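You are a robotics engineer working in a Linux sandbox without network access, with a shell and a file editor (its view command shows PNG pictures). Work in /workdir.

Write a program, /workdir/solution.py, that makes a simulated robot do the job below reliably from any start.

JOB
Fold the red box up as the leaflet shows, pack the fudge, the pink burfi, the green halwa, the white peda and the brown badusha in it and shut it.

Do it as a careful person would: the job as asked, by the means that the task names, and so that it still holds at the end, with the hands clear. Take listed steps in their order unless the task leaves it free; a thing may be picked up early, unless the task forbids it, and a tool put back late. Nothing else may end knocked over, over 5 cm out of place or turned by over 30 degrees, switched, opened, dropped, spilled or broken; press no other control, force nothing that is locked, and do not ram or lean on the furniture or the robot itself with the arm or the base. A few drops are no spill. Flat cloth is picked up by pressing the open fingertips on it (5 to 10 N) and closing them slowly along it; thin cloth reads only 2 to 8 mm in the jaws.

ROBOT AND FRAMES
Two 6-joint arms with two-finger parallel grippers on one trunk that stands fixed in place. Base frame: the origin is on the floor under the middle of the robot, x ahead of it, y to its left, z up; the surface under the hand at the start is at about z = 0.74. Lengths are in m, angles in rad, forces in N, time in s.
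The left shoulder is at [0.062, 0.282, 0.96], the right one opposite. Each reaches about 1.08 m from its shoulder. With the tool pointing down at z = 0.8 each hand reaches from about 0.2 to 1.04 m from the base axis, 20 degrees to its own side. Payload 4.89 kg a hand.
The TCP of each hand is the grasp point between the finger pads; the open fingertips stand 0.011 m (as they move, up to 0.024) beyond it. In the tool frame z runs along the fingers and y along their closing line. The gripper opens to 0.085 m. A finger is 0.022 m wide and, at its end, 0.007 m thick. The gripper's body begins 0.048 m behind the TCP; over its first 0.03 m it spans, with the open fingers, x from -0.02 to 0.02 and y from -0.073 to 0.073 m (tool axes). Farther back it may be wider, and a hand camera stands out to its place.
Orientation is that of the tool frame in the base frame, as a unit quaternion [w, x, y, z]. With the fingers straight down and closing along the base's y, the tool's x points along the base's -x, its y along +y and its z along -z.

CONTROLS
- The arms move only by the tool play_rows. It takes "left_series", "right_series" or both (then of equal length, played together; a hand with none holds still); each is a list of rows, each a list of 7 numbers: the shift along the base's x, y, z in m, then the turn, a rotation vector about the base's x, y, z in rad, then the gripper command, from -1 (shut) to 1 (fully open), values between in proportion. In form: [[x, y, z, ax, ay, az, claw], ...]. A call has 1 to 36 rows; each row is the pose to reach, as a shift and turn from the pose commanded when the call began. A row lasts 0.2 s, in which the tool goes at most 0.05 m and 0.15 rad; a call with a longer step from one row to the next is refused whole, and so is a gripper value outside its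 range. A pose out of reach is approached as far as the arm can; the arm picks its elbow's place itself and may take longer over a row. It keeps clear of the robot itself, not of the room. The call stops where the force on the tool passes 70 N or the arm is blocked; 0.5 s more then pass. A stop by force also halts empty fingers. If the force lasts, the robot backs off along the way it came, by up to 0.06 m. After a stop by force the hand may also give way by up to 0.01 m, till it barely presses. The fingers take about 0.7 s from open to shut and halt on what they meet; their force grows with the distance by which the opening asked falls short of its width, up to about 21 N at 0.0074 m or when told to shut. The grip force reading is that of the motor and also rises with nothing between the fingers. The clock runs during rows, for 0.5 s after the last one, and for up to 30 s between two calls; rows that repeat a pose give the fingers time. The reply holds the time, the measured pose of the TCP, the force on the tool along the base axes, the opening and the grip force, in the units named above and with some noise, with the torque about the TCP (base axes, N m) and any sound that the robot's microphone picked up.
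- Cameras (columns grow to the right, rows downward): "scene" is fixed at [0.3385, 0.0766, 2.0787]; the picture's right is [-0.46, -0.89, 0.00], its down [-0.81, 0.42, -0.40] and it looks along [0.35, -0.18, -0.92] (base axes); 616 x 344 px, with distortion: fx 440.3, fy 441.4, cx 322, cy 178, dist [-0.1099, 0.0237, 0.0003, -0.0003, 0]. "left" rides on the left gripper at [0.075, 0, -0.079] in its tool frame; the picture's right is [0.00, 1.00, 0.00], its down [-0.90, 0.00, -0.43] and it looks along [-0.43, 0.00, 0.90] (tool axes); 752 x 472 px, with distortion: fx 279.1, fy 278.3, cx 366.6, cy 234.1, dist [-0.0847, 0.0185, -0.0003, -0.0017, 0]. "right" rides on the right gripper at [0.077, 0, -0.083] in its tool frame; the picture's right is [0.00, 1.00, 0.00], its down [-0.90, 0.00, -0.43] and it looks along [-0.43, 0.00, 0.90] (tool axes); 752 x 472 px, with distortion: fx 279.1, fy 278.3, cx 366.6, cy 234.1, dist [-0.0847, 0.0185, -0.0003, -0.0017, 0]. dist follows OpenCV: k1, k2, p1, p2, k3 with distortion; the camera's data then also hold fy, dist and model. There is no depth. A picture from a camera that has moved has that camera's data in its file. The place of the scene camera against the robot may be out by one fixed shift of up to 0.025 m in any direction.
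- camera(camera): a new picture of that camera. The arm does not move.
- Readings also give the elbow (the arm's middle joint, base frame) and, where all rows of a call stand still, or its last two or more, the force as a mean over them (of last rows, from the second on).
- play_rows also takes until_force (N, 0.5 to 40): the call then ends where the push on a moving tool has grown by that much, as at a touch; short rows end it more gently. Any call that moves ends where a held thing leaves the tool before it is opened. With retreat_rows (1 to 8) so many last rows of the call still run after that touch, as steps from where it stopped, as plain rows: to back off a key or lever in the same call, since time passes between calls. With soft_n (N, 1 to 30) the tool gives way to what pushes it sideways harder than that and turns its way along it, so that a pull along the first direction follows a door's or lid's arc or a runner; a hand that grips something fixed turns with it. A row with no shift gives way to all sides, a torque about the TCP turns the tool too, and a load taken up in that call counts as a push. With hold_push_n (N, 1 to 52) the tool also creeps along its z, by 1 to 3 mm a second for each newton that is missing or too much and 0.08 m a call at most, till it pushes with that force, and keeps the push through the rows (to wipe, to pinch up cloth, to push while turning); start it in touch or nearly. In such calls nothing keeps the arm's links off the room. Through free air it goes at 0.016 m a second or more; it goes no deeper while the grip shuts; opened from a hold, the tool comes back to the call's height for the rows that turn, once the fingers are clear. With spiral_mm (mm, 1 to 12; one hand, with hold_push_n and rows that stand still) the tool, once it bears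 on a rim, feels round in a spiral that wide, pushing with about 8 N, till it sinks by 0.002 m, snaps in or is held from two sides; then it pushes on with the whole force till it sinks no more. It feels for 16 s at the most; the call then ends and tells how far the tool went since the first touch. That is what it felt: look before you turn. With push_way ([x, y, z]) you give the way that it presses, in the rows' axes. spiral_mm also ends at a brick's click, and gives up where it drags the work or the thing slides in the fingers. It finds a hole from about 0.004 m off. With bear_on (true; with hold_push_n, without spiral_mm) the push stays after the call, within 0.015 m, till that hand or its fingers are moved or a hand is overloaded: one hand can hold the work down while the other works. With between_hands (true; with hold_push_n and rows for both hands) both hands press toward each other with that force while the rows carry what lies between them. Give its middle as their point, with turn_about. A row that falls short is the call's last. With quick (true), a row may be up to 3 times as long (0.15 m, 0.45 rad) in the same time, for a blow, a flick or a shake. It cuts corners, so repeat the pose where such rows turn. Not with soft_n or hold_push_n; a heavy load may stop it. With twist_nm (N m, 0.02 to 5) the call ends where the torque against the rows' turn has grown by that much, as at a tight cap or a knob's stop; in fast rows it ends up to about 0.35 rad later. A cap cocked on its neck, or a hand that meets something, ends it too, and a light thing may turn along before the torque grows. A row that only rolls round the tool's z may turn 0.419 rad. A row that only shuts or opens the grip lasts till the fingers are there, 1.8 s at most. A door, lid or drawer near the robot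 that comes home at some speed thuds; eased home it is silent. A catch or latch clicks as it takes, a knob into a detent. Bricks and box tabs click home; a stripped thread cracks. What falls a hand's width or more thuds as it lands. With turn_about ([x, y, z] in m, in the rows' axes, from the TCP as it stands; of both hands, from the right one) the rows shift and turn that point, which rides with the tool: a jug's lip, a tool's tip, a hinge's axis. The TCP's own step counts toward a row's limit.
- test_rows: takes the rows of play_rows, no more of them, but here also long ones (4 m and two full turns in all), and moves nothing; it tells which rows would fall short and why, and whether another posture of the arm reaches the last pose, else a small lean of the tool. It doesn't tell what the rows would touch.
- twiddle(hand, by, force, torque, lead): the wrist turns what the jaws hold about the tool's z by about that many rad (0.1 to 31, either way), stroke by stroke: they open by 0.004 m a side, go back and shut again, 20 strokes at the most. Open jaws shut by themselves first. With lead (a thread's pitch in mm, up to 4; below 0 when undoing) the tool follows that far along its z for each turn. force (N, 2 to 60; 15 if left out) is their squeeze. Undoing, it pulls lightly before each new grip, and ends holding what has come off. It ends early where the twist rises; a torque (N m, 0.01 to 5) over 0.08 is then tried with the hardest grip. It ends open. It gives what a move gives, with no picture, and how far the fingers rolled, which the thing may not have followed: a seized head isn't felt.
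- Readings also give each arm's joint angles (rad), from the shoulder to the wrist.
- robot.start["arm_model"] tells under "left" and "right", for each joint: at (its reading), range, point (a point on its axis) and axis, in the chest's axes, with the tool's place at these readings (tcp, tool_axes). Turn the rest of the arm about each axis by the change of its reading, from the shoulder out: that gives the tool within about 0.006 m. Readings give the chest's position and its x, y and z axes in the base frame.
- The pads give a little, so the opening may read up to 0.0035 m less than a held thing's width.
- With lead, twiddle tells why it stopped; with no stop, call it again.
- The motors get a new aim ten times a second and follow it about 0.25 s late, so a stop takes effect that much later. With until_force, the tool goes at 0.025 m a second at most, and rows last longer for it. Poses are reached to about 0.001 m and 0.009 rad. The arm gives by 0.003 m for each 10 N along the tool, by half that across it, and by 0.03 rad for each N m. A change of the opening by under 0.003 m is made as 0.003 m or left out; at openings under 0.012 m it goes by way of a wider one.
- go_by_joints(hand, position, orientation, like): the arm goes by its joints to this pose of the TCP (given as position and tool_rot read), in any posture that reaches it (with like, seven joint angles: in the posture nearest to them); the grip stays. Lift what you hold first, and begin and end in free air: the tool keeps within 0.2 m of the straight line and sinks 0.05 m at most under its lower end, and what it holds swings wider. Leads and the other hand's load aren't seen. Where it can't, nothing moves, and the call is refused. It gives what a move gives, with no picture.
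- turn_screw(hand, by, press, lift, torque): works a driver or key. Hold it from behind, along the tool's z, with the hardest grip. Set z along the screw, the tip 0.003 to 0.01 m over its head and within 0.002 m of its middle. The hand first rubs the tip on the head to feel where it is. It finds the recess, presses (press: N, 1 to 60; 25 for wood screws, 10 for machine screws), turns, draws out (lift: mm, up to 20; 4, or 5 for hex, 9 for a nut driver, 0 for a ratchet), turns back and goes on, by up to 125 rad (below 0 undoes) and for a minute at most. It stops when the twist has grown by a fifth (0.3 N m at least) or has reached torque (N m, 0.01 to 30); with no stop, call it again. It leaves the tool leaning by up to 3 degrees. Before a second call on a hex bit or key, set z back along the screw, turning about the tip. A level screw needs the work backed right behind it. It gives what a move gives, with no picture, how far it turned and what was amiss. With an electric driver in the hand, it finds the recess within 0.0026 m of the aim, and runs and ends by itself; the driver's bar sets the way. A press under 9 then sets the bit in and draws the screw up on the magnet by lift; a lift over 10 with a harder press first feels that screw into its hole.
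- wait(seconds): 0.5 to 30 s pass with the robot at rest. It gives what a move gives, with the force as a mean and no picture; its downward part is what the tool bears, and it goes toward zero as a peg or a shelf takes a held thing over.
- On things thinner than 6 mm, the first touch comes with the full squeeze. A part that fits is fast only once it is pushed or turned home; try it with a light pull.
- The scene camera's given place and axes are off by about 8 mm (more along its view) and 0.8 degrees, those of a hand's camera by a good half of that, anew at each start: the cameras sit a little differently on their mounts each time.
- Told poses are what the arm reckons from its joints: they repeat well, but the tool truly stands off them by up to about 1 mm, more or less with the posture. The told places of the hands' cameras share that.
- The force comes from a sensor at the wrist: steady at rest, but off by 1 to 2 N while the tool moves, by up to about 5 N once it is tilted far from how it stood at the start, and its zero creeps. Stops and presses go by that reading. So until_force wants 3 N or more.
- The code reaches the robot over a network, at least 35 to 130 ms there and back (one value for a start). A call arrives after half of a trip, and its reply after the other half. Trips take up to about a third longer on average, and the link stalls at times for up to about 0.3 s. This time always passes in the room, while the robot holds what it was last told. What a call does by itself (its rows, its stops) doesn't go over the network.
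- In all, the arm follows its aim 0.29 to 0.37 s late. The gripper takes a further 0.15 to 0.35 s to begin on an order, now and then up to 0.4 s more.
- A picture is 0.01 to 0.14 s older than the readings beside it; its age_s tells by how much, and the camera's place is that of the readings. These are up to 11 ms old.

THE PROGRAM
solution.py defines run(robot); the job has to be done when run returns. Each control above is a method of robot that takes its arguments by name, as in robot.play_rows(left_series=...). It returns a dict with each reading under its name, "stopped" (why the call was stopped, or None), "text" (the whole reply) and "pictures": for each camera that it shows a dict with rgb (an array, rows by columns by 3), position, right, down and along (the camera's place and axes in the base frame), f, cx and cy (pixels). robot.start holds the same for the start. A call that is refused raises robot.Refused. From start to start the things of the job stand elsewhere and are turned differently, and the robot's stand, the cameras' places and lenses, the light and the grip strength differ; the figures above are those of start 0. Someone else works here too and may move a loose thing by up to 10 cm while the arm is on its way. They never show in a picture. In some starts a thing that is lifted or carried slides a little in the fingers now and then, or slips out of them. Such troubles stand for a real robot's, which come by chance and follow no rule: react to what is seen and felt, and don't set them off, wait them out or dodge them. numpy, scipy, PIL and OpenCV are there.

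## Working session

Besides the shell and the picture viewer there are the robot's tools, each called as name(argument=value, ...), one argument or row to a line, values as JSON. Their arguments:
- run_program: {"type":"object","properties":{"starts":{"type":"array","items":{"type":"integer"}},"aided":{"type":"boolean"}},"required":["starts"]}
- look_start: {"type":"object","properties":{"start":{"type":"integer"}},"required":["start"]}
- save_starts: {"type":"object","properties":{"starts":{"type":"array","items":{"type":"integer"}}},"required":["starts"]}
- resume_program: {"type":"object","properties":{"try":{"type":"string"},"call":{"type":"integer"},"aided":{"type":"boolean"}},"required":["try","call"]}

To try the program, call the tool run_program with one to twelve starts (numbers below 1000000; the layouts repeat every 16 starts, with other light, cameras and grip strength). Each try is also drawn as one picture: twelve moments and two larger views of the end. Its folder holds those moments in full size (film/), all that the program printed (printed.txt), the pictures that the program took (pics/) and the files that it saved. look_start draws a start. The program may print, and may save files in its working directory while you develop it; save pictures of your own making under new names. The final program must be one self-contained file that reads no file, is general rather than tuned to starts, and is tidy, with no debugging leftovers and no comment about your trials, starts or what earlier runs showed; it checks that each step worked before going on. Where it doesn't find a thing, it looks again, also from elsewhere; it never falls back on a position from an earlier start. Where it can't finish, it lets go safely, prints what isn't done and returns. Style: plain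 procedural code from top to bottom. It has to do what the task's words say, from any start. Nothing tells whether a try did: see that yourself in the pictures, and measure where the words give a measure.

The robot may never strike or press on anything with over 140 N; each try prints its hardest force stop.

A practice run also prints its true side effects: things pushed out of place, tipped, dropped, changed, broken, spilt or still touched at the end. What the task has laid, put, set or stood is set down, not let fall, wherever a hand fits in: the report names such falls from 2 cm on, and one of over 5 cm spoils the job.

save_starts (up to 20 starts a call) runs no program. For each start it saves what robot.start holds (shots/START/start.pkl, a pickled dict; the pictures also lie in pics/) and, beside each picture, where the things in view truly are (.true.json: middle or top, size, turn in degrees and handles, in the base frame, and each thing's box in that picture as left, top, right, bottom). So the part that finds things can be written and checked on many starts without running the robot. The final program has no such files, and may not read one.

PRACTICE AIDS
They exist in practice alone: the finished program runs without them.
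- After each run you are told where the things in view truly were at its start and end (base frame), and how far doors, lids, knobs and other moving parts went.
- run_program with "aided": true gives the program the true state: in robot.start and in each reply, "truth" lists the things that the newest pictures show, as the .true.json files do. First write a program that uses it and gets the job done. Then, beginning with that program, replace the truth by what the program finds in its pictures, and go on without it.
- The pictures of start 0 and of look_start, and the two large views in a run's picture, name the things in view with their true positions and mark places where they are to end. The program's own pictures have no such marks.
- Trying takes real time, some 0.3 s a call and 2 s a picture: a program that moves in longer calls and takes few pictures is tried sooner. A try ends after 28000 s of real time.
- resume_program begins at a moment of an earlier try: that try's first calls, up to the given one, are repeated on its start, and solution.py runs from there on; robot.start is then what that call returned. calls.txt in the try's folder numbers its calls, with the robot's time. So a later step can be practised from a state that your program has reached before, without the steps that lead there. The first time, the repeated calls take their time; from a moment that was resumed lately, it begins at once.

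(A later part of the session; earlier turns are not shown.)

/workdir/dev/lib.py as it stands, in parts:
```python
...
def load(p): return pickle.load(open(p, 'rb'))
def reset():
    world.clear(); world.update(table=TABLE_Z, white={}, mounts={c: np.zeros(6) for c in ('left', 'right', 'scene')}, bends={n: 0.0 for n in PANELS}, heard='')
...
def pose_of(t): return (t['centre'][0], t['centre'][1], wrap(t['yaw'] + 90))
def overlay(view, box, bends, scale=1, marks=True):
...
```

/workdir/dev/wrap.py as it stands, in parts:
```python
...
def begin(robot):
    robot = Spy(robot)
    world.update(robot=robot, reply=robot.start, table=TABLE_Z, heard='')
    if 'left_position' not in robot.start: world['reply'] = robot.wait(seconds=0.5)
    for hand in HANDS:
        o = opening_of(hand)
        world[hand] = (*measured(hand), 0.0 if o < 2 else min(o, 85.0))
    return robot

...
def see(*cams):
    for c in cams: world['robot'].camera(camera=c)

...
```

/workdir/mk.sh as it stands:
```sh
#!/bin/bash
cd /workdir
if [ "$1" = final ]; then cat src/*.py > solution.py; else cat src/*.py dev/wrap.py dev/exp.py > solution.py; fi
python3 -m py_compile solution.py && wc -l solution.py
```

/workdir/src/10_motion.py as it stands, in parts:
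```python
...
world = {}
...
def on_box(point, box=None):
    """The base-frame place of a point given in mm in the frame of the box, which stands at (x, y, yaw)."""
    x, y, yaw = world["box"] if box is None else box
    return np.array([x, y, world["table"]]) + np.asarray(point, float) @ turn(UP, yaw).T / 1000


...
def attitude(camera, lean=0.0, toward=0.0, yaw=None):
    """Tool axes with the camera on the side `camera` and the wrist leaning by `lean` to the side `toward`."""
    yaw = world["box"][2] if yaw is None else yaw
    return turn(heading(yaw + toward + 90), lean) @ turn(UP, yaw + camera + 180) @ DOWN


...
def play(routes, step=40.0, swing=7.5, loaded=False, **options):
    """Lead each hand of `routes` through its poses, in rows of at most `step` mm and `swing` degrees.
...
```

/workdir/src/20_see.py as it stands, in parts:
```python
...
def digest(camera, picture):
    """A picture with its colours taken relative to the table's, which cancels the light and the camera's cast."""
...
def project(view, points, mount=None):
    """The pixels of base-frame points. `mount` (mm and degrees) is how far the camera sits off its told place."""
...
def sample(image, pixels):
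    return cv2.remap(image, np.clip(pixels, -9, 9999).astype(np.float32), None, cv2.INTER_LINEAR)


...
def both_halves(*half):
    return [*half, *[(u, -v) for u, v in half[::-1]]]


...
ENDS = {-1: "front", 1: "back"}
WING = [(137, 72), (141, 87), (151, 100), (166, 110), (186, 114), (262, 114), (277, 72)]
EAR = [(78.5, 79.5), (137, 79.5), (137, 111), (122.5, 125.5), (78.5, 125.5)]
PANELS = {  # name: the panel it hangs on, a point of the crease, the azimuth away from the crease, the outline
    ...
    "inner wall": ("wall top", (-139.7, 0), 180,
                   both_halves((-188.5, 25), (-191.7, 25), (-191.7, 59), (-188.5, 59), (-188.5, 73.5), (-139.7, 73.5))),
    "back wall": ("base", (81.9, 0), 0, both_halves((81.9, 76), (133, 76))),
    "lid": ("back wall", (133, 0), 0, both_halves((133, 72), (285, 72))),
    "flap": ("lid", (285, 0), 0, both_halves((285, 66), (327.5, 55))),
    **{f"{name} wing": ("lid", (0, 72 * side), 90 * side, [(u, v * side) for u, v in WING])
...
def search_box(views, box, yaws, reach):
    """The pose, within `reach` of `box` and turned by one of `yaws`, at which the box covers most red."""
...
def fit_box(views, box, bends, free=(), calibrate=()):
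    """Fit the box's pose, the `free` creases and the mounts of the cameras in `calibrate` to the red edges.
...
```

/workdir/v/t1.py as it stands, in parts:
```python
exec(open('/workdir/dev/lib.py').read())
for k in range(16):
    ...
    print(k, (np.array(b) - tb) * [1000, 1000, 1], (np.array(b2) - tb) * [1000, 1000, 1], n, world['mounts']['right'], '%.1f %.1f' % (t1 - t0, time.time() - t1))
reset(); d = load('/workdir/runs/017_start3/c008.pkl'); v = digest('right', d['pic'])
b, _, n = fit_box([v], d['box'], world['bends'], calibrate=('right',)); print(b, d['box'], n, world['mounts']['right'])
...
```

View /workdir/v/a.png

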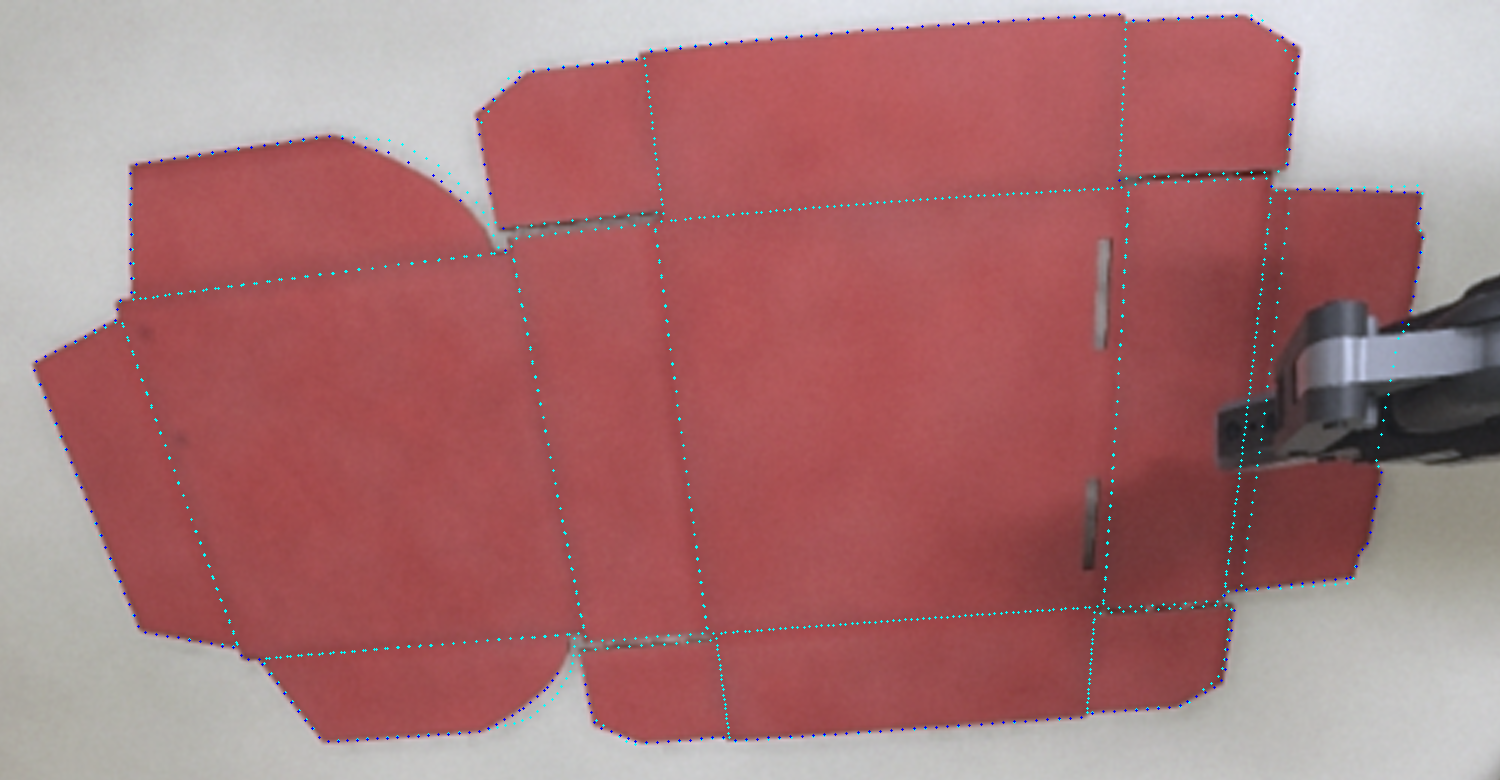

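```bash
cd /workdir && cat > v/t2.py <<'E'
exec(open('/workdir/dev/lib.py').read())
reset(); d = load('/workdir/runs/017_start3/c008.pkl'); v = digest('right', d['pic'])
b, _, n = fit_box([v], d['box'], world['bends'], calibrate=('right',))
def edge(p0, p1):
    t = np.linspace(0, 1, 200)[:, None]; P = np.array([*p0, 3]) * (1 - t) + np.array([*p1, 3]) * t
    r = sample(v['redness'], project(v, on_box(P, b))[None])[0]
    return P[np.argmax(r < r[:20].mean() / 2)][:2]
for s in (-1, 1):
    print('wing', [tuple(edge((u, s * 60), (u, s * 125)).round(1).tolist()) for u in (141, 145, 150, 156, 163, 170, 178, 186, 194, 220, 255)], edge((160, s*75), (130, s*75)), edge((250, s*110), (280, s*110)), edge((250, s*80), (290, s*80)))
    for e in (1, -1): print('ear', [tuple(edge((e * u, s * 95), (e * u, s * 135)).round(1).tolist()) for u in (100, 118, 123, 128, 133)], edge((e*110, s*95), (e*142, s*95)))
    print('side', edge((0, s*100), (0, s*140)), 'flap', edge((290, s*40), (290, s*80)), edge((322, s*40), (322, s*80)), edge((300, s*20), (340, s*20)), 'iw', edge((-165, s*50), (-165, s*90)), edge((-170, s*45), (-200, s*45)), edge((-170, s*67), (-200, s*67)))
E
python3 v/t2.py
cat > dev/exp.py <<'E'

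def run(robot):
    begin(robot)
    pickle.dump({k: v for k, v in robot.start.items()}, open('start.pkl', 'wb'))
    def pose(x, y, z, az, lean=0, toward=0): return np.array([x, y, z]), attitude(az, lean, toward, 0), 0.0
    play({'left': [pose(0.80, 0.16, 1.12, 180)], 'right': [pose(0.80, -0.26, 1.10, 180)]})
    see('left', 'right', 'scene')
    play({'left': [pose(0.74, 0.16, 1.12, 90, 15, 90)], 'right': [pose(0.74, -0.26, 1.10, -90, 0, -90)]})
    see('left', 'right')
    play({'left': [pose(0.80, 0.0, 1.02, 180, 10, 90)], 'right': [pose(0.74, -0.45, 1.10, -90, 0, -90)]})
    see('left', 'right')
E
sed -i "s/world.update(robot=robot, reply=robot.start, table=TABLE_Z, heard='')/world.update(robot=robot, reply=robot.start, table=TABLE_Z, heard='', white={}, mounts={c: np.zeros(6) for c in ('left', 'right', 'scene')}, bends={n: 0.0 for n in PANELS})/" dev/wrap.py; ./mk.sh
```

```text
wing [(141.0, -79.3), (145.0, -86.1), (150.0, -92.0), (156.0, -97.2), (163.0, -101.8), (170.0, -106.1), (178.0, -110.3), (186.0, -113.9), (194.0, -114.5), (220.0, -114.5), (255.0, -114.2)] [140.1 -75. ] [ 263.42 -110.  ] [275.13 -80.  ]
ear [(100.0, -125.2), (118.0, -124.7), (123.0, -122.3), (128.0, -119.7), (133.0, -117.3)] [137.02 -95.  ]
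ear [(-100.0, -125.8), (-118.0, -125.6), (-123.0, -123.1), (-128.0, -120.7), (-133.0, -118.1)] [-137.66  -95.  ]
side [   0.   -127.34] flap [290.   -65.33] [322.   -56.48] [327.34 -20.  ] iw [-165.    -72.71] [-191.41  -45.  ] [-188.39  -67.  ]
wing [(141.0, 78.6), (145.0, 85.8), (150.0, 91.7), (156.0, 96.9), (163.0, 101.8), (170.0, 106.1), (178.0, 110.3), (186.0, 113.9), (194.0, 114.5), (220.0, 114.5), (255.0, 114.5)] [139.95  75.  ] [263.72 110.  ] [275.33  80.  ]
ear [(100.0, 125.4), (118.0, 124.7), (123.0, 122.3), (128.0, 119.7), (133.0, 117.3)] [137.18  95.  ]
ear [(-100.0, 125.8), (-118.0, 125.8), (-123.0, 123.3), (-128.0, 120.7), (-133.0, 118.3)] [-138.14   95.  ]
side [  0.   127.54] flap [290.    65.33] [322.    56.48] [327.34  20.  ] iw [-165.     72.31] [-191.86   45.  ] [-188.84   67.  ]
756 solution.py
```

run_program(
  starts=[0,1,6,8,10,13],
  aided=true,
)

```text
start 0: the program ran to its end; ended at 9 s after 10 calls; force stops 0; side effects: none; picture: runs/041_start0/film.png
truly, at the start (base frame, m): red box middle [0.73, -0.286, 0.741], turned 157.0 degrees; fudge middle [0.803, 0.066, 0.755], turned -79.0 degrees; red box inside top [0.729, -0.287, 0.743], turned 157.0 degrees; pink burfi middle [0.857, 0.08, 0.754], turned -86.0 degrees; green halwa middle [0.913, 0.083, 0.754], turned -80.0 degrees; white peda middle [0.968, 0.097, 0.753], turned -82.0 degrees; brown badusha middle [1.024, 0.099, 0.754], turned -82.0 degrees; red box right side middle [0.636, -0.245, 0.741], turned to -0.0 degrees (shut 90.0, open 0.0); red box right back ear middle [0.594, -0.343, 0.741], turned to 0.0 degrees (shut 90.0, open 0.0); red box back wall middle [0.687, -0.384, 0.741], turned to -0.0 degrees (shut 90.0, open 0.0); red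 box right front ear middle [0.678, -0.147, 0.741], turned to -0.0 degrees (shut 90.0, open 0.0); red box front wall middle [0.772, -0.187, 0.741], turned to -0.0 degrees (shut 90.0, open 0.0); red box wall top middle [0.783, -0.16, 0.741], turned to -0.0 degrees (shut 90.0, open 0.0); red box left side middle [0.823, -0.326, 0.741], turned to -0.0 degrees (shut 90.0, open 0.0); red box inner wall middle [0.794, -0.134, 0.741], turned to -0.0 degrees (shut 90.0, open 0.0); red box left back ear middle [0.781, -0.424, 0.741], turned to 0.0 degrees (shut 90.0, open 0.0)
truly, at the end (base frame, m): red box middle [0.73, -0.286, 0.741], turned 157.0 degrees; fudge middle [0.803, 0.066, 0.755], turned -79.0 degrees; red box inside top [0.729, -0.287, 0.743], turned 157.0 degrees; pink burfi middle [0.857, 0.08, 0.754], turned -86.0 degrees; green halwa middle [0.913, 0.083, 0.754], turned -80.0 degrees; white peda middle [0.968, 0.097, 0.753], turned -82.0 degrees; brown badusha middle [1.024, 0.099, 0.754], turned -82.0 degrees; red box inner wall middle [0.794, -0.134, 0.741], turned to -0.0 degrees (shut 90.0, open 0.0); steel sweet tray middle [0.914, 0.086, 0.745], turned -82.0 degrees; red box wall top middle [0.783, -0.16, 0.741], turned to -0.0 degrees (shut 90.0, open 0.0); red box front wall middle [0.772, -0.187, 0.741], turned to -0.0 degrees (shut 90.0, open 0.0); red box right front ear middle [0.678, -0.147, 0.741], turned to -0.0 degrees (shut 90.0, open 0.0); red box left back ear middle [0.781, -0.424, 0.741], turned to 0.0 degrees (shut 90.0, open 0.0); red box left front ear middle [0.866, -0.227, 0.741], turned to -0.0 degrees (shut 90.0, open 0.0); red box left lid wing middle [0.73, -0.517, 0.741], turned to 0.0 degrees (shut 90.0, open 0.0); red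 box back wall middle [0.687, -0.384, 0.741], turned to -0.0 degrees (shut 90.0, open 0.0)
truly, parts that move: red box right side turns from 90 (shut) to 0 (open) degrees: -0 at the start, -0 to -0 on the way, -0 at the end; red box right back ear turns from 90 (shut) to 0 (open) degrees: 0 at the start, 0 to 0 on the way, 0 at the end; red box back wall turns from 90 (shut) to 0 (open) degrees: -0 at the start, -0 to -0 on the way, -0 at the end; red box right front ear turns from 90 (shut) to 0 (open) degrees: -0 at the start, -0 to -0 on the way, -0 at the end; red box front wall turns from 90 (shut) to 0 (open) degrees: -0 at the start, -0 to -0 on the way, -0 at the end; red box wall top turns from 90 (shut) to 0 (open) degrees: -0 at the start, -0 to -0 on the way, -0 at the end; red box left side turns from 90 (shut) to 0 (open) degrees: -0 at the start, -0 to -0 on the way, -0 at the end; red box inner wall turns from 90 (shut) to 0 (open) degrees: -0 at the start, -0 to -0 on the way, -0 at the end

start 1: the program ran to its end; ended at 9 s after 10 calls; force stops 0; side effects: none; picture: runs/041_start1/film.png
truly, at the start (base frame, m): red box middle [0.839, -0.295, 0.741], turned -170.0 degrees; fudge middle [1.007, -0.049, 0.755], turned 81.0 degrees; red box inside top [0.839, -0.297, 0.743], turned -170.0 degrees; pink burfi middle [0.951, -0.044, 0.754], turned 74.0 degrees; green halwa middle [0.898, -0.026, 0.754], turned 80.0 degrees; white peda middle [0.842, -0.021, 0.753], turned 78.0 degrees; brown badusha middle [0.788, -0.004, 0.754], turned 78.0 degrees; red box right back ear middle [0.756, -0.417, 0.741], turned to 0.0 degrees (shut 90.0, open 0.0); red box right side middle [0.738, -0.312, 0.741], turned to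 -0.0 degrees (shut 90.0, open 0.0); red box right lid wing middle [0.784, -0.52, 0.741], turned to 0.0 degrees (shut 90.0, open 0.0); red box back wall middle [0.856, -0.401, 0.741], turned to -0.0 degrees (shut 90.0, open 0.0); red box right front ear middle [0.72, -0.206, 0.741], turned to -0.0 degrees (shut 90.0, open 0.0); red box lid middle [0.873, -0.501, 0.741], turned to 0.0 degrees (shut 90.0, open 0.0); red box front wall middle [0.821, -0.189, 0.741], turned to -0.0 degrees (shut 90.0, open 0.0); red box lid flap middle [0.89, -0.597, 0.741], turned to 0.0 degrees (shut 90.0, open 0.0)
truly, at the end (base frame, m): red box middle [0.839, -0.295, 0.741], turned -170.0 degrees; fudge middle [1.007, -0.049, 0.755], turned 81.0 degrees; red box inside top [0.839, -0.297, 0.743], turned -170.0 degrees; pink burfi middle [0.951, -0.044, 0.754], turned 74.0 degrees; green halwa middle [0.898, -0.026, 0.754], turned 80.0 degrees; white peda middle [0.842, -0.021, 0.753], turned 78.0 degrees; brown badusha middle [0.788, -0.004, 0.754], turned 78.0 degrees; steel sweet tray middle [0.896, -0.029, 0.745], turned 78.0 degrees; red box inner wall middle [0.811, -0.133, 0.741], turned to 0.0 degrees (shut 90.0, open 0.0); red box wall top middle [0.816, -0.161, 0.741], turned to -0.0 degrees (shut 90.0, open 0.0); red box front wall middle [0.821, -0.189, 0.741], turned to -0.0 degrees (shut 90.0, open 0.0); red box left front ear middle [0.921, -0.172, 0.741], turned to -0.0 degrees (shut 90.0, open 0.0); red box right front ear middle [0.72, -0.206, 0.741], turned to -0.0 degrees (shut 90.0, open 0.0); red box right back ear middle [0.756, -0.417, 0.741], turned to 0.0 degrees (shut 90.0, open 0.0); red box right lid wing middle [0.784, -0.52, 0.741], turned to 0.0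 degrees (shut 90.0, open 0.0); red box back wall middle [0.856, -0.401, 0.741], turned to -0.0 degrees (shut 90.0, open 0.0)
truly, parts that move: red box right back ear turns from 90 (shut) to 0 (open) degrees: 0 at the start, 0 to 0 on the way, 0 at the end; red box right side turns from 90 (shut) to 0 (open) degrees: -0 at the start, -0 to -0 on the way, -0 at the end; red box right lid wing turns from 90 (shut) to 0 (open) degrees: 0 at the start, 0 to 0 on the way, 0 at the end; red box back wall turns from 90 (shut) to 0 (open) degrees: -0 at the start, -0 to -0 on the way, -0 at the end; red box right front ear turns from 90 (shut) to 0 (open) degrees: -0 at the start, -0 to -0 on the way, -0 at the end; red box lid turns from 90 (shut) to 0 (open) degrees: 0 at the start, 0 to 0 on the way, 0 at the end; red box front wall turns from 90 (shut) to 0 (open) degrees: -0 at the start, -0 to -0 on the way, -0 at the end; red box lid flap turns from 90 (shut) to 0 (open) degrees: 0 at the start, 0 to 0 on the way, 0 at the end

start 6: the program ran to its end; ended at 10 s after 10 calls; force stops 0; side effects: none; picture: runs/041_start6/film.png
truly, at the start (base frame, m): red box middle [0.841, -0.171, 0.741], turned 146.0 degrees; fudge middle [0.851, 0.185, 0.755], turned -42.0 degrees; red box inside top [0.84, -0.172, 0.743], turned 146.0 degrees; pink burfi middle [0.886, 0.229, 0.754], turned -49.0 degrees; green halwa middle [0.93, 0.264, 0.754], turned -43.0 degrees; white peda middle [0.965, 0.308, 0.753], turned -45.0 degrees; brown badusha middle [1.009, 0.343, 0.754], turned -45.0 degrees; red box right back ear middle [0.697, -0.203, 0.741], turned to 0.0 degrees (shut 90.0, open 0.0); red box right lid wing middle [0.647, -0.296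, 0.741], turned to 0.0 degrees (shut 90.0, open 0.0); red box right side middle [0.756, -0.114, 0.741], turned to -0.0 degrees (shut 90.0, open 0.0); red box back wall middle [0.782, -0.26, 0.741], turned to -0.0 degrees (shut 90.0, open 0.0); red box lid middle [0.725, -0.345, 0.741], turned to 0.0 degrees (shut 90.0, open 0.0); red box right front ear middle [0.816, -0.025, 0.741], turned to -0.0 degrees (shut 90.0, open 0.0); red box lid flap middle [0.671, -0.426, 0.741], turned to 0.0 degrees (shut 90.0, open 0.0); red box left lid wing middle [0.799, -0.398, 0.741], turned to 0.0 degrees (shut 90.0, open 0.0); red box left back ear middle [0.867, -0.316, 0.741], turned to 0.0 degrees (shut 90.0, open 0.0)
truly, at the end (base frame, m): red box middle [0.841, -0.171, 0.741], turned 146.0 degrees; fudge middle [0.851, 0.185, 0.755], turned -42.0 degrees; red box inside top [0.84, -0.172, 0.743], turned 146.0 degrees; pink burfi middle [0.886, 0.229, 0.754], turned -49.0 degrees; green halwa middle [0.93, 0.264, 0.754], turned -43.0 degrees; white peda middle [0.965, 0.308, 0.753], turned -45.0 degrees; brown badusha middle [1.009, 0.343, 0.754], turned -45.0 degrees; red box right front ear middle [0.816, -0.025, 0.741], turned to -0.0 degrees (shut 90.0, open 0.0); red box right side middle [0.756, -0.114, 0.741], turned to -0.0 degrees (shut 90.0, open 0.0); red box front wall middle [0.901, -0.082, 0.741], turned to -0.0 degrees (shut 90.0, open 0.0); red box wall top middle [0.917, -0.058, 0.741], turned to -0.0 degrees (shut 90.0, open 0.0); red box inner wall middle [0.933, -0.034, 0.741], turned to 0.0 degrees (shut 90.0, open 0.0); red box right back ear middle [0.697, -0.203, 0.741], turned to 0.0 degrees (shut 90.0, open 0.0); red box left front ear middle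 [0.986, -0.138, 0.741], turned to -0.0 degrees (shut 90.0, open 0.0); red box lid flap middle [0.671, -0.426, 0.741], turned to 0.0 degrees (shut 90.0, open 0.0); red box left lid wing middle [0.799, -0.398, 0.741], turned to 0.0 degrees (shut 90.0, open 0.0)
truly, parts that move: red box right back ear turns from 90 (shut) to 0 (open) degrees: 0 at the start, 0 to 0 on the way, 0 at the end; red box right lid wing turns from 90 (shut) to 0 (open) degrees: 0 at the start, 0 to 0 on the way, 0 at the end; red box right side turns from 90 (shut) to 0 (open) degrees: -0 at the start, -0 to -0 on the way, -0 at the end; red box back wall turns from 90 (shut) to 0 (open) degrees: -0 at the start, -0 to -0 on the way, -0 at the end; red box lid turns from 90 (shut) to 0 (open) degrees: 0 at the start, 0 to 0 on the way, 0 at the end; red box right front ear turns from 90 (shut) to 0 (open) degrees: -0 at the start, -0 to -0 on the way, -0 at the end; red box lid flap turns from 90 (shut) to 0 (open) degrees: 0 at the start, 0 to 0 on the way, 0 at the end; red box left lid wing turns from 90 (shut) to 0 (open) degrees: 0 at the start, 0 to 0 on the way, 0 at the end

start 8: the program ran to its end; ended at 10 s after 10 calls; force stops 0; side effects: none; picture: runs/041_start8/film.png
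truly, at the start (base frame, m): red box middle [0.656, -0.122, 0.741], turned 161.0 degrees; fudge middle [0.68, 0.396, 0.755], turned -152.0 degrees; red box inside top [0.656, -0.123, 0.743], turned 161.0 degrees; pink burfi middle [0.709, 0.347, 0.754], turned -159.0 degrees; green halwa middle [0.727, 0.294, 0.754], turned -153.0 degrees; white peda middle [0.755, 0.246, 0.753], turned -155.0 degrees; brown badusha middle [0.773, 0.192, 0.754], turned -155.0 degrees; red box right side middle [0.56, -0.088, 0.741], turned to -0.0 degrees (shut 90.0, open 0.0); steel sweet tray middle [0.73, 0.294, 0.745], turned -155.0 degrees; red box back wall middle [0.621, -0.223, 0.741], turned to -0.0 degrees (shut 90.0, open 0.0); red box right back ear middle [0.525, -0.189, 0.741], turned to 0.0 degrees (shut 90.0, open 0.0); red box front wall middle [0.692, -0.02, 0.741], turned to -0.0 degrees (shut 90.0, open 0.0); red box right front ear middle [0.596, 0.014, 0.741], turned to -0.0 degrees (shut 90.0, open 0.0); red box left side middle [0.753, -0.156, 0.741], turned to -0.0 degrees (shut 90.0, open 0.0); red box wall top middle [0.702, 0.007, 0.741], turned to -0.0 degrees (shut 90.0, open 0.0); red box inner wall middle [0.711, 0.034, 0.741], turned to 0.0 degrees (shut 90.0, open 0.0)
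truly, at the end (base frame, m): red box middle [0.656, -0.122, 0.741], turned 161.0 degrees; fudge middle [0.68, 0.396, 0.755], turned -152.0 degrees; red box inside top [0.656, -0.123, 0.743], turned 161.0 degrees; pink burfi middle [0.709, 0.347, 0.754], turned -159.0 degrees; green halwa middle [0.727, 0.294, 0.754], turned -153.0 degrees; white peda middle [0.755, 0.246, 0.753], turned -155.0 degrees; brown badusha middle [0.773, 0.192, 0.754], turned -155.0 degrees; red box left front ear middle [0.788, -0.054, 0.741], turned to -0.0 degrees (shut 90.0, open 0.0); red box inner wall middle [0.711, 0.034, 0.741], turned to 0.0 degrees (shut 90.0, open 0.0); red box wall top middle [0.702, 0.007, 0.741], turned to -0.0 degrees (shut 90.0, open 0.0); red box front wall middle [0.692, -0.02, 0.741], turned to -0.0 degrees (shut 90.0, open 0.0); red box left side middle [0.753, -0.156, 0.741], turned to -0.0 degrees (shut 90.0, open 0.0); red box right front ear middle [0.596, 0.014, 0.741], turned to -0.0 degrees (shut 90.0, open 0.0); leaflet middle [1.105, -0.064, 0.873], turned -86.0 degrees; red box left lid wing middle [0.672, -0.353, 0.741], turned to 0.0 degrees (shut 90.0, open 0.0); red box right side middle [0.56, -0.088, 0.741], turned to -0.0 degrees (shut 90.0, open 0.0)
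truly, parts that move: red box right side turns from 90 (shut) to 0 (open) degrees: -0 at the start, -0 to -0 on the way, -0 at the end; red box back wall turns from 90 (shut) to 0 (open) degrees: -0 at the start, -0 to -0 on the way, -0 at the end; red box right back ear turns from 90 (shut) to 0 (open) degrees: 0 at the start, 0 to 0 on the way, 0 at the end; red box front wall turns from 90 (shut) to 0 (open) degrees: -0 at the start, -0 to -0 on the way, -0 at the end; red box right front ear turns from 90 (shut) to 0 (open) degrees: -0 at the start, -0 to -0 on the way, -0 at the end; red box left side turns from 90 (shut) to 0 (open) degrees: -0 at the start, -0 to -0 on the way, -0 at the end; red box wall top turns from 90 (shut) to 0 (open) degrees: -0 at the start, -0 to -0 on the way, -0 at the end; red box inner wall turns from 90 (shut) to 0 (open) degrees: 0 at the start, 0 to 0 on the way, 0 at the end

start 10: the program ran to its end; ended at 10 s after 10 calls; force stops 0; side effects: none; picture: runs/041_start10/film.png
truly, at the start (base frame, m): red box middle [0.822, -0.221, 0.741], turned -162.0 degrees; fudge middle [1.013, 0.158, 0.755], turned 110.0 degrees; red box inside top [0.822, -0.223, 0.743], turned -162.0 degrees; pink burfi middle [0.961, 0.136, 0.754], turned 103.0 degrees; green halwa middle [0.906, 0.125, 0.754], turned 109.0 degrees; white peda middle [0.854, 0.102, 0.753], turned 107.0 degrees; brown badusha middle [0.799, 0.091, 0.754], turned 107.0 degrees; red box right front ear middle [0.692, -0.149, 0.741], turned to -0.0 degrees (shut 90.0, open 0.0); red box right side middle [0.725, -0.252, 0.741], turned to -0.0 degrees (shut 90.0, open 0.0); red box front wall middle [0.789, -0.119, 0.741], turned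 to -0.0 degrees (shut 90.0, open 0.0); red box wall top middle [0.781, -0.091, 0.741], turned to -0.0 degrees (shut 90.0, open 0.0); red box right back ear middle [0.757, -0.354, 0.741], turned to 0.0 degrees (shut 90.0, open 0.0); red box inner wall middle [0.772, -0.064, 0.741], turned to 0.0 degrees (shut 90.0, open 0.0); red box back wall middle [0.854, -0.323, 0.741], turned to -0.0 degrees (shut 90.0, open 0.0); red box left front ear middle [0.886, -0.088, 0.741], turned to -0.0 degrees (shut 90.0, open 0.0); red box left side middle [0.919, -0.19, 0.741], turned to -0.0 degrees (shut 90.0, open 0.0)
truly, at the end (base frame, m): red box middle [0.822, -0.221, 0.741], turned -162.0 degrees; fudge middle [1.013, 0.158, 0.755], turned 110.0 degrees; red box inside top [0.822, -0.223, 0.743], turned -162.0 degrees; pink burfi middle [0.961, 0.136, 0.754], turned 103.0 degrees; green halwa middle [0.906, 0.125, 0.754], turned 109.0 degrees; white peda middle [0.854, 0.102, 0.753], turned 107.0 degrees; brown badusha middle [0.799, 0.091, 0.754], turned 107.0 degrees; red box inner wall middle [0.772, -0.064, 0.741], turned to 0.0 degrees (shut 90.0, open 0.0); red box wall top middle [0.781, -0.091, 0.741], turned to -0.0 degrees (shut 90.0, open 0.0); red box front wall middle [0.789, -0.119, 0.741], turned to -0.0 degrees (shut 90.0, open 0.0); red box left front ear middle [0.886, -0.088, 0.741], turned to -0.0 degrees (shut 90.0, open 0.0); steel sweet tray middle [0.906, 0.122, 0.745], turned 107.0 degrees; red box right front ear middle [0.692, -0.149, 0.741], turned to -0.0 degrees (shut 90.0, open 0.0); red box left side middle [0.919, -0.19, 0.741], turned to -0.0 degrees (shut 90.0, open 0.0); red box right lid wing middle [0.799, -0.451, 0.741], turned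 to 0.0 degrees (shut 90.0, open 0.0); red box right back ear middle [0.757, -0.354, 0.741], turned to 0.0 degrees (shut 90.0, open 0.0)
truly, parts that move: red box right front ear turns from 90 (shut) to 0 (open) degrees: -0 at the start, -0 to -0 on the way, -0 at the end; red box right side turns from 90 (shut) to 0 (open) degrees: -0 at the start, -0 to -0 on the way, -0 at the end; red box front wall turns from 90 (shut) to 0 (open) degrees: -0 at the start, -0 to -0 on the way, -0 at the end; red box wall top turns from 90 (shut) to 0 (open) degrees: -0 at the start, -0 to -0 on the way, -0 at the end; red box right back ear turns from 90 (shut) to 0 (open) degrees: 0 at the start, 0 to 0 on the way, 0 at the end; red box inner wall turns from 90 (shut) to 0 (open) degrees: 0 at the start, 0 to 0 on the way, 0 at the end; red box back wall turns from 90 (shut) to 0 (open) degrees: -0 at the start, -0 to -0 on the way, -0 at the end; red box left front ear turns from 90 (shut) to 0 (open) degrees: -0 at the start, -0 to -0 on the way, -0 at the end

start 13: the program ran to its end; ended at 9 s after 10 calls; force stops 0; side effects: none; picture: runs/041_start13/film.png
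truly, at the start (base frame, m): red box middle [0.688, -0.304, 0.741], turned 158.0 degrees; fudge middle [0.905, 0.14, 0.755], turned 126.0 degrees; red box inside top [0.687, -0.306, 0.743], turned 158.0 degrees; pink burfi middle [0.861, 0.105, 0.754], turned 119.0 degrees; green halwa middle [0.81, 0.08, 0.754], turned 125.0 degrees; white peda middle [0.767, 0.044, 0.753], turned 123.0 degrees; brown badusha middle [0.716, 0.019, 0.754], turned 123.0 degrees; steel sweet tray middle [0.811, 0.077, 0.745], turned 123.0 degrees; red box back wall middle [0.647, -0.403, 0.741], turned to -0.0 degrees (shut 90.0, open 0.0); red box right back ear middle [0.553, -0.364, 0.741], turned to 0.0 degrees (shut 90.0, open 0.0); red box right side middle [0.593, -0.265, 0.741], turned to -0.0 degrees (shut 90.0, open 0.0); red box left back ear middle [0.741, -0.442, 0.741], turned to 0.0 degrees (shut 90.0, open 0.0); red box lid middle [0.608, -0.497, 0.741], turned to -0.0 degrees (shut 90.0, open 0.0); red box left side middle [0.782, -0.343, 0.741], turned to -0.0 degrees (shut 90.0, open 0.0); red box right lid wing middle [0.522, -0.465, 0.741], turned to 0.0 degrees (shut 90.0, open 0.0); red box front wall middle [0.729, -0.205, 0.741], turned to -0.0 degrees (shut 90.0, open 0.0)
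truly, at the end (base frame, m): red box middle [0.688, -0.304, 0.741], turned 158.0 degrees; fudge middle [0.905, 0.14, 0.755], turned 126.0 degrees; red box inside top [0.687, -0.306, 0.743], turned 158.0 degrees; pink burfi middle [0.861, 0.105, 0.754], turned 119.0 degrees; green halwa middle [0.81, 0.08, 0.754], turned 125.0 degrees; white peda middle [0.767, 0.044, 0.753], turned 123.0 degrees; brown badusha middle [0.716, 0.019, 0.754], turned 123.0 degrees; steel sweet tray middle [0.811, 0.077, 0.745], turned 123.0 degrees; red box inner wall middle [0.751, -0.152, 0.741], turned to -0.0 degrees (shut 90.0, open 0.0); red box wall top middle [0.74, -0.178, 0.741], turned to -0.0 degrees (shut 90.0, open 0.0); red box front wall middle [0.729, -0.205, 0.741], turned to -0.0 degrees (shut 90.0, open 0.0); red box left back ear middle [0.741, -0.442, 0.741], turned to 0.0 degrees (shut 90.0, open 0.0); red box right front ear middle [0.634, -0.166, 0.741], turned to -0.0 degrees (shut 90.0, open 0.0); red box left front ear middle [0.823, -0.244, 0.741], turned to -0.0 degrees (shut 90.0, open 0.0); red box left lid wing middle [0.691, -0.535, 0.741], turned to 0.0 degrees (shut 90.0, open 0.0); red box back wall middle [0.647, -0.403, 0.741], turned to -0.0 degrees (shut 90.0, open 0.0)
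truly, parts that move: red box back wall turns from 90 (shut) to 0 (open) degrees: -0 at the start, -0 to -0 on the way, -0 at the end; red box right back ear turns from 90 (shut) to 0 (open) degrees: 0 at the start, 0 to 0 on the way, 0 at the end; red box right side turns from 90 (shut) to 0 (open) degrees: -0 at the start, -0 to -0 on the way, -0 at the end; red box left back ear turns from 90 (shut) to 0 (open) degrees: 0 at the start, 0 to 0 on the way, 0 at the end; red box lid turns from 90 (shut) to 0 (open) degrees: -0 at the start, -0 to -0 on the way, -0 at the end; red box left side turns from 90 (shut) to 0 (open) degrees: -0 at the start, -0 to -0 on the way, -0 at the end; red box right lid wing turns from 90 (shut) to 0 (open) degrees: 0 at the start, 0 to 0 on the way, 0 at the end; red box front wall turns from 90 (shut) to 0 (open) degrees: -0 at the start, -0 to -0 on the way, -0 at the end
```

```bash
cd /workdir && python3 - <<'E'
s=open('src/20_see.py').read()
s=s.replace("WING = [(137, 72), (141, 87), (151, 100), (166, 110), (186, 114), (262, 114), (277, 72)]","WING = [(138.7, 72), (142.5, 83), (150, 92), (163, 102), (186.5, 114.5), (262, 114.5), (278.2, 72)]")
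s=s.replace("EAR = [(78.5, 79.5), (137, 79.5), (137, 111), (122.5, 125.5), (78.5, 125.5)]","EAR = [(78.5, 79.5), (137.4, 79.5), (137.4, 115.5), (117.5, 125.5), (78.5, 125.5)]")
s=s.replace("(-188.5, 73.5), (-139.7, 73.5))),","(-188.5, 72.5), (-139.7, 72.5))),").replace("both_halves((285, 66), (327.5, 55))","both_halves((285, 66.7), (327.5, 55))")
open('src/20_see.py','w').write(s)
E
ls runs/041_start0; cat > v/t3.py <<'E'
exec(open('/workdir/dev/lib.py').read())
ims=[]
for k in (0,1,6,8,10,13):
    R=f'/workdir/runs/041_start{k}/'; s = load(R+'start.pkl'); D=[load(f) for f in sorted(glob.glob(R+'c*.pkl'))]
    T={t['name']:t for t in s['truth']}; tb = pose_of(T['red box'])
    cams=['left','right','scene','left','right','left','right']
    for use in ([0,1,2],[0,1,2,3,4],[0,1,2,3,4,5,6]):
        reset()
        views = [digest(c, s['pictures'][c]) for c in ('left', 'right', 'scene')]+[digest(cams[i], D[i]['pic']) for i in use]
        b = search_box(views[:3], (0.75, -0.15, 0), np.arange(0, 360, 6), 0.6); t1 = time.time()
        b2, _, n = fit_box(views, b, world['bends'], calibrate=('left', 'right', 'scene'))
        b2, _, n = fit_box(views, b2, world['bends'], calibrate=('left', 'right', 'scene'))
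        print(k, len(use), (np.array(b2) - tb) * [1000, 1000, 1], n, world['mounts']['left'], world['mounts']['right'], '%.1f' % (time.time() - t1))
    print('   single', [((np.array(fit_box([v], b2, world['bends'])[0])-b2)*[1000,1000,1]).round(1).tolist() for v in views])
    if k in (1,6,8): ims.append(np.hstack([cv2.resize(overlay(v,b2,world['bends'],1,False),(376,236),interpolation=cv2.INTER_AREA) for v in (views[3],views[4],views[6],views[7])]))
cv2.imwrite('/workdir/v/a.png', np.vstack(ims))
E
python3 v/t3.py
```

```text
c002.pkl
c003.pkl
c004.pkl
c006.pkl
c007.pkl
c009.pkl
c010.pkl
calls.txt
film
film.png
log.txt
pics
printed.txt
solution.py
start.pkl
0 3 [ 3.33 -0.64 -0.26] 1385 [  3.43   2.4  -10.45   0.2   -0.62   0.07] [-2.27  4.33 -0.85 -0.42  0.62 -0.05] 1.2
0 5 [-1.26  0.53 -0.3 ] 1766 [  3.89   0.47 -14.06   0.23  -0.5    0.27] [-1.51  0.47 -2.93 -0.39  0.66 -0.02] 1.5
0 7 [-1.19  0.24 -0.3 ] 2266 [  2.66   1.18 -15.59   0.28  -0.37   0.3 ] [-0.8   0.63 -2.44 -0.36  0.55 -0.05] 1.7
   single [[-0.6, -0.7, -0.1], [-0.3, -0.4, -0.0], [0.2, -0.0, -0.2], [0.2, -0.3, -0.0], [0.2, 0.4, 0.1], [0.1, -0.0, -0.1], [0.2, -0.1, 0.1], [0.2, 0.5, -0.1], [0.1, 0.2, 0.0], [-0.1, -0.2, 0.1]]
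1 3 [-5.33 -1.78 -0.54] 1645 [-0.14 -3.57  1.61  0.27  0.05  0.23] [-6.64 -4.27  6.09  0.36  0.18  0.32] 1.1
1 5 [-0.66 -0.16 -0.62] 2043 [ 1.24  0.15  4.89  0.19 -0.03  0.26] [-4.26 -0.69  7.95  0.29  0.1   0.39] 1.5
1 7 [-0.05  0.01 -0.5 ] 2622 [ 0.94 -0.96  4.77  0.12  0.04  0.16] [-4.87 -0.85  8.3   0.21  0.18  0.3 ] 1.8
   single [[-0.2, -0.5, 0.0], [-0.1, -0.2, -0.0], [-0.0, -0.2, -0.0], [-0.0, 0.2, 0.0], [-0.0, 0.1, -0.0], [-0.0, -0.1, -0.1], [0.6, 0.5, -0.1], [-0.4, 0.9, 0.0], [0.3, -0.4, -0.1], [0.2, -0.2, 0.0]]
6 3 [ 1.7  -3.77  0.15] 1427 [-1.27  2.42 -3.15  0.1  -0.23  0.37] [-4.21  3.07 -2.83  0.38  0.2   0.45] 1.0
6 5 [0.27 0.86 0.34] 1978 [ 2.97 -0.21 -4.18  0.13 -0.17  0.15] [-0.3   1.86 -3.39  0.37  0.29  0.36] 1.3
6 7 [0.21 0.61 0.24] 2455 [ 2.74  0.89 -3.38  0.13 -0.22  0.29] [ 0.    2.11 -3.34  0.41  0.23  0.45] 1.7
   single [[0.4, 0.9, 0.0], [-0.1, 0.0, -0.1], [0.5, -0.6, -0.2], [0.1, -0.2, 0.0], [0.2, 0.2, 0.0], [-0.4, 0.1, 0.0], [-1.1, -2.0, 0.1], [0.3, 0.1, 0.0], [-0.4, -0.1, 0.0], [-0.2, 0.2, 0.1]]
8 3 [-0.7   4.68 -0.31] 1218 [ 2.42  0.46 -3.87  0.35  0.04 -0.1 ] [ 1.43  2.9  -0.6  -0.88  0.29  0.4 ] 0.9
8 5 [-0.11 -0.27 -0.37] 1705 [-2.44  2.14 -4.49  0.47  0.12 -0.1 ] [-1.16  3.01  0.1  -0.93  0.03  0.4 ] 1.4
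8 7 [-0.11 -0.33 -0.3 ] 2002 [-3.42  1.15 -4.55  0.39  0.2  -0.13] [-1.21  3.47  0.25 -0.88  0.04  0.36] 1.7
   single [[0.1, 0.0, -0.1], [0.2, -0.0, -0.1], [0.1, 0.0, 0.0], [-0.1, 0.1, 0.1], [0.1, -0.1, 0.0], [0.0, 0.2, -0.1], [-0.3, 0.1, -0.1], [-0.2, -0.3, -0.0], [0.0, 0.3, 0.1], [-0.4, -0.4, 0.1]]
10 3 [ 0.51 -1.31 -0.22] 1637 [-0.14  1.78 -3.31  0.02  0.11 -0.44] [-3.87  0.67  2.91  0.39  0.09 -0.31] 1.3
10 5 [-0.06  1.06 -0.3 ] 2080 [ 2.04  1.53 -2.76  0.03  0.05 -0.41] [-1.3   0.25  2.42  0.41  0.06 -0.25] 1.6
10 7 [ 0.15  0.85 -0.31] 2629 [ 1.84  1.95 -2.99  0.05  0.08 -0.4 ] [-1.53  0.44  2.61  0.41  0.06 -0.24] 1.9
   single [[-0.0, -0.2, -0.1], [-0.2, 0.1, -0.1], [-0.0, -0.3, 0.1], [0.0, -0.1, 0.0], [0.0, 0.1, 0.0], [-0.0, -0.4, 0.1], [0.3, -0.3, -0.1], [-0.1, 0.8, -0.0], [-0.0, -0.1, -0.0], [0.1, -0.4, -0.0]]
13 3 [ 0.51  2.1  -0.43] 1352 [ 1.03 -0.14  1.59 -0.03  0.09  0.09] [ 3.8   0.76 -5.36  0.29  0.23  0.31] 1.0
13 5 [-0.79  0.72 -0.46] 1757 [ 0.12  0.03  2.04  0.07 -0.02  0.17] [ 2.8  -0.97 -6.05  0.22  0.18  0.3 ] 1.2
13 7 [-0.74  0.61 -0.43] 2193 [-0.93 -0.16  1.59  0.06  0.07  0.16] [ 3.84 -1.41 -5.72  0.17  0.07  0.23] 1.5
   single [[0.3, -0.4, 0.1], [-0.1, -0.1, -0.0], [-0.1, 0.2, 0.1], [-0.2, -0.3, -0.1], [0.3, 0.0, 0.1], [-0.0, 0.2, 0.1], [0.0, 0.3, -0.0], [0.0, 0.2, -0.1], [0.1, 0.4, 0.0], [-0.1, -0.3, 0.1]]
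```

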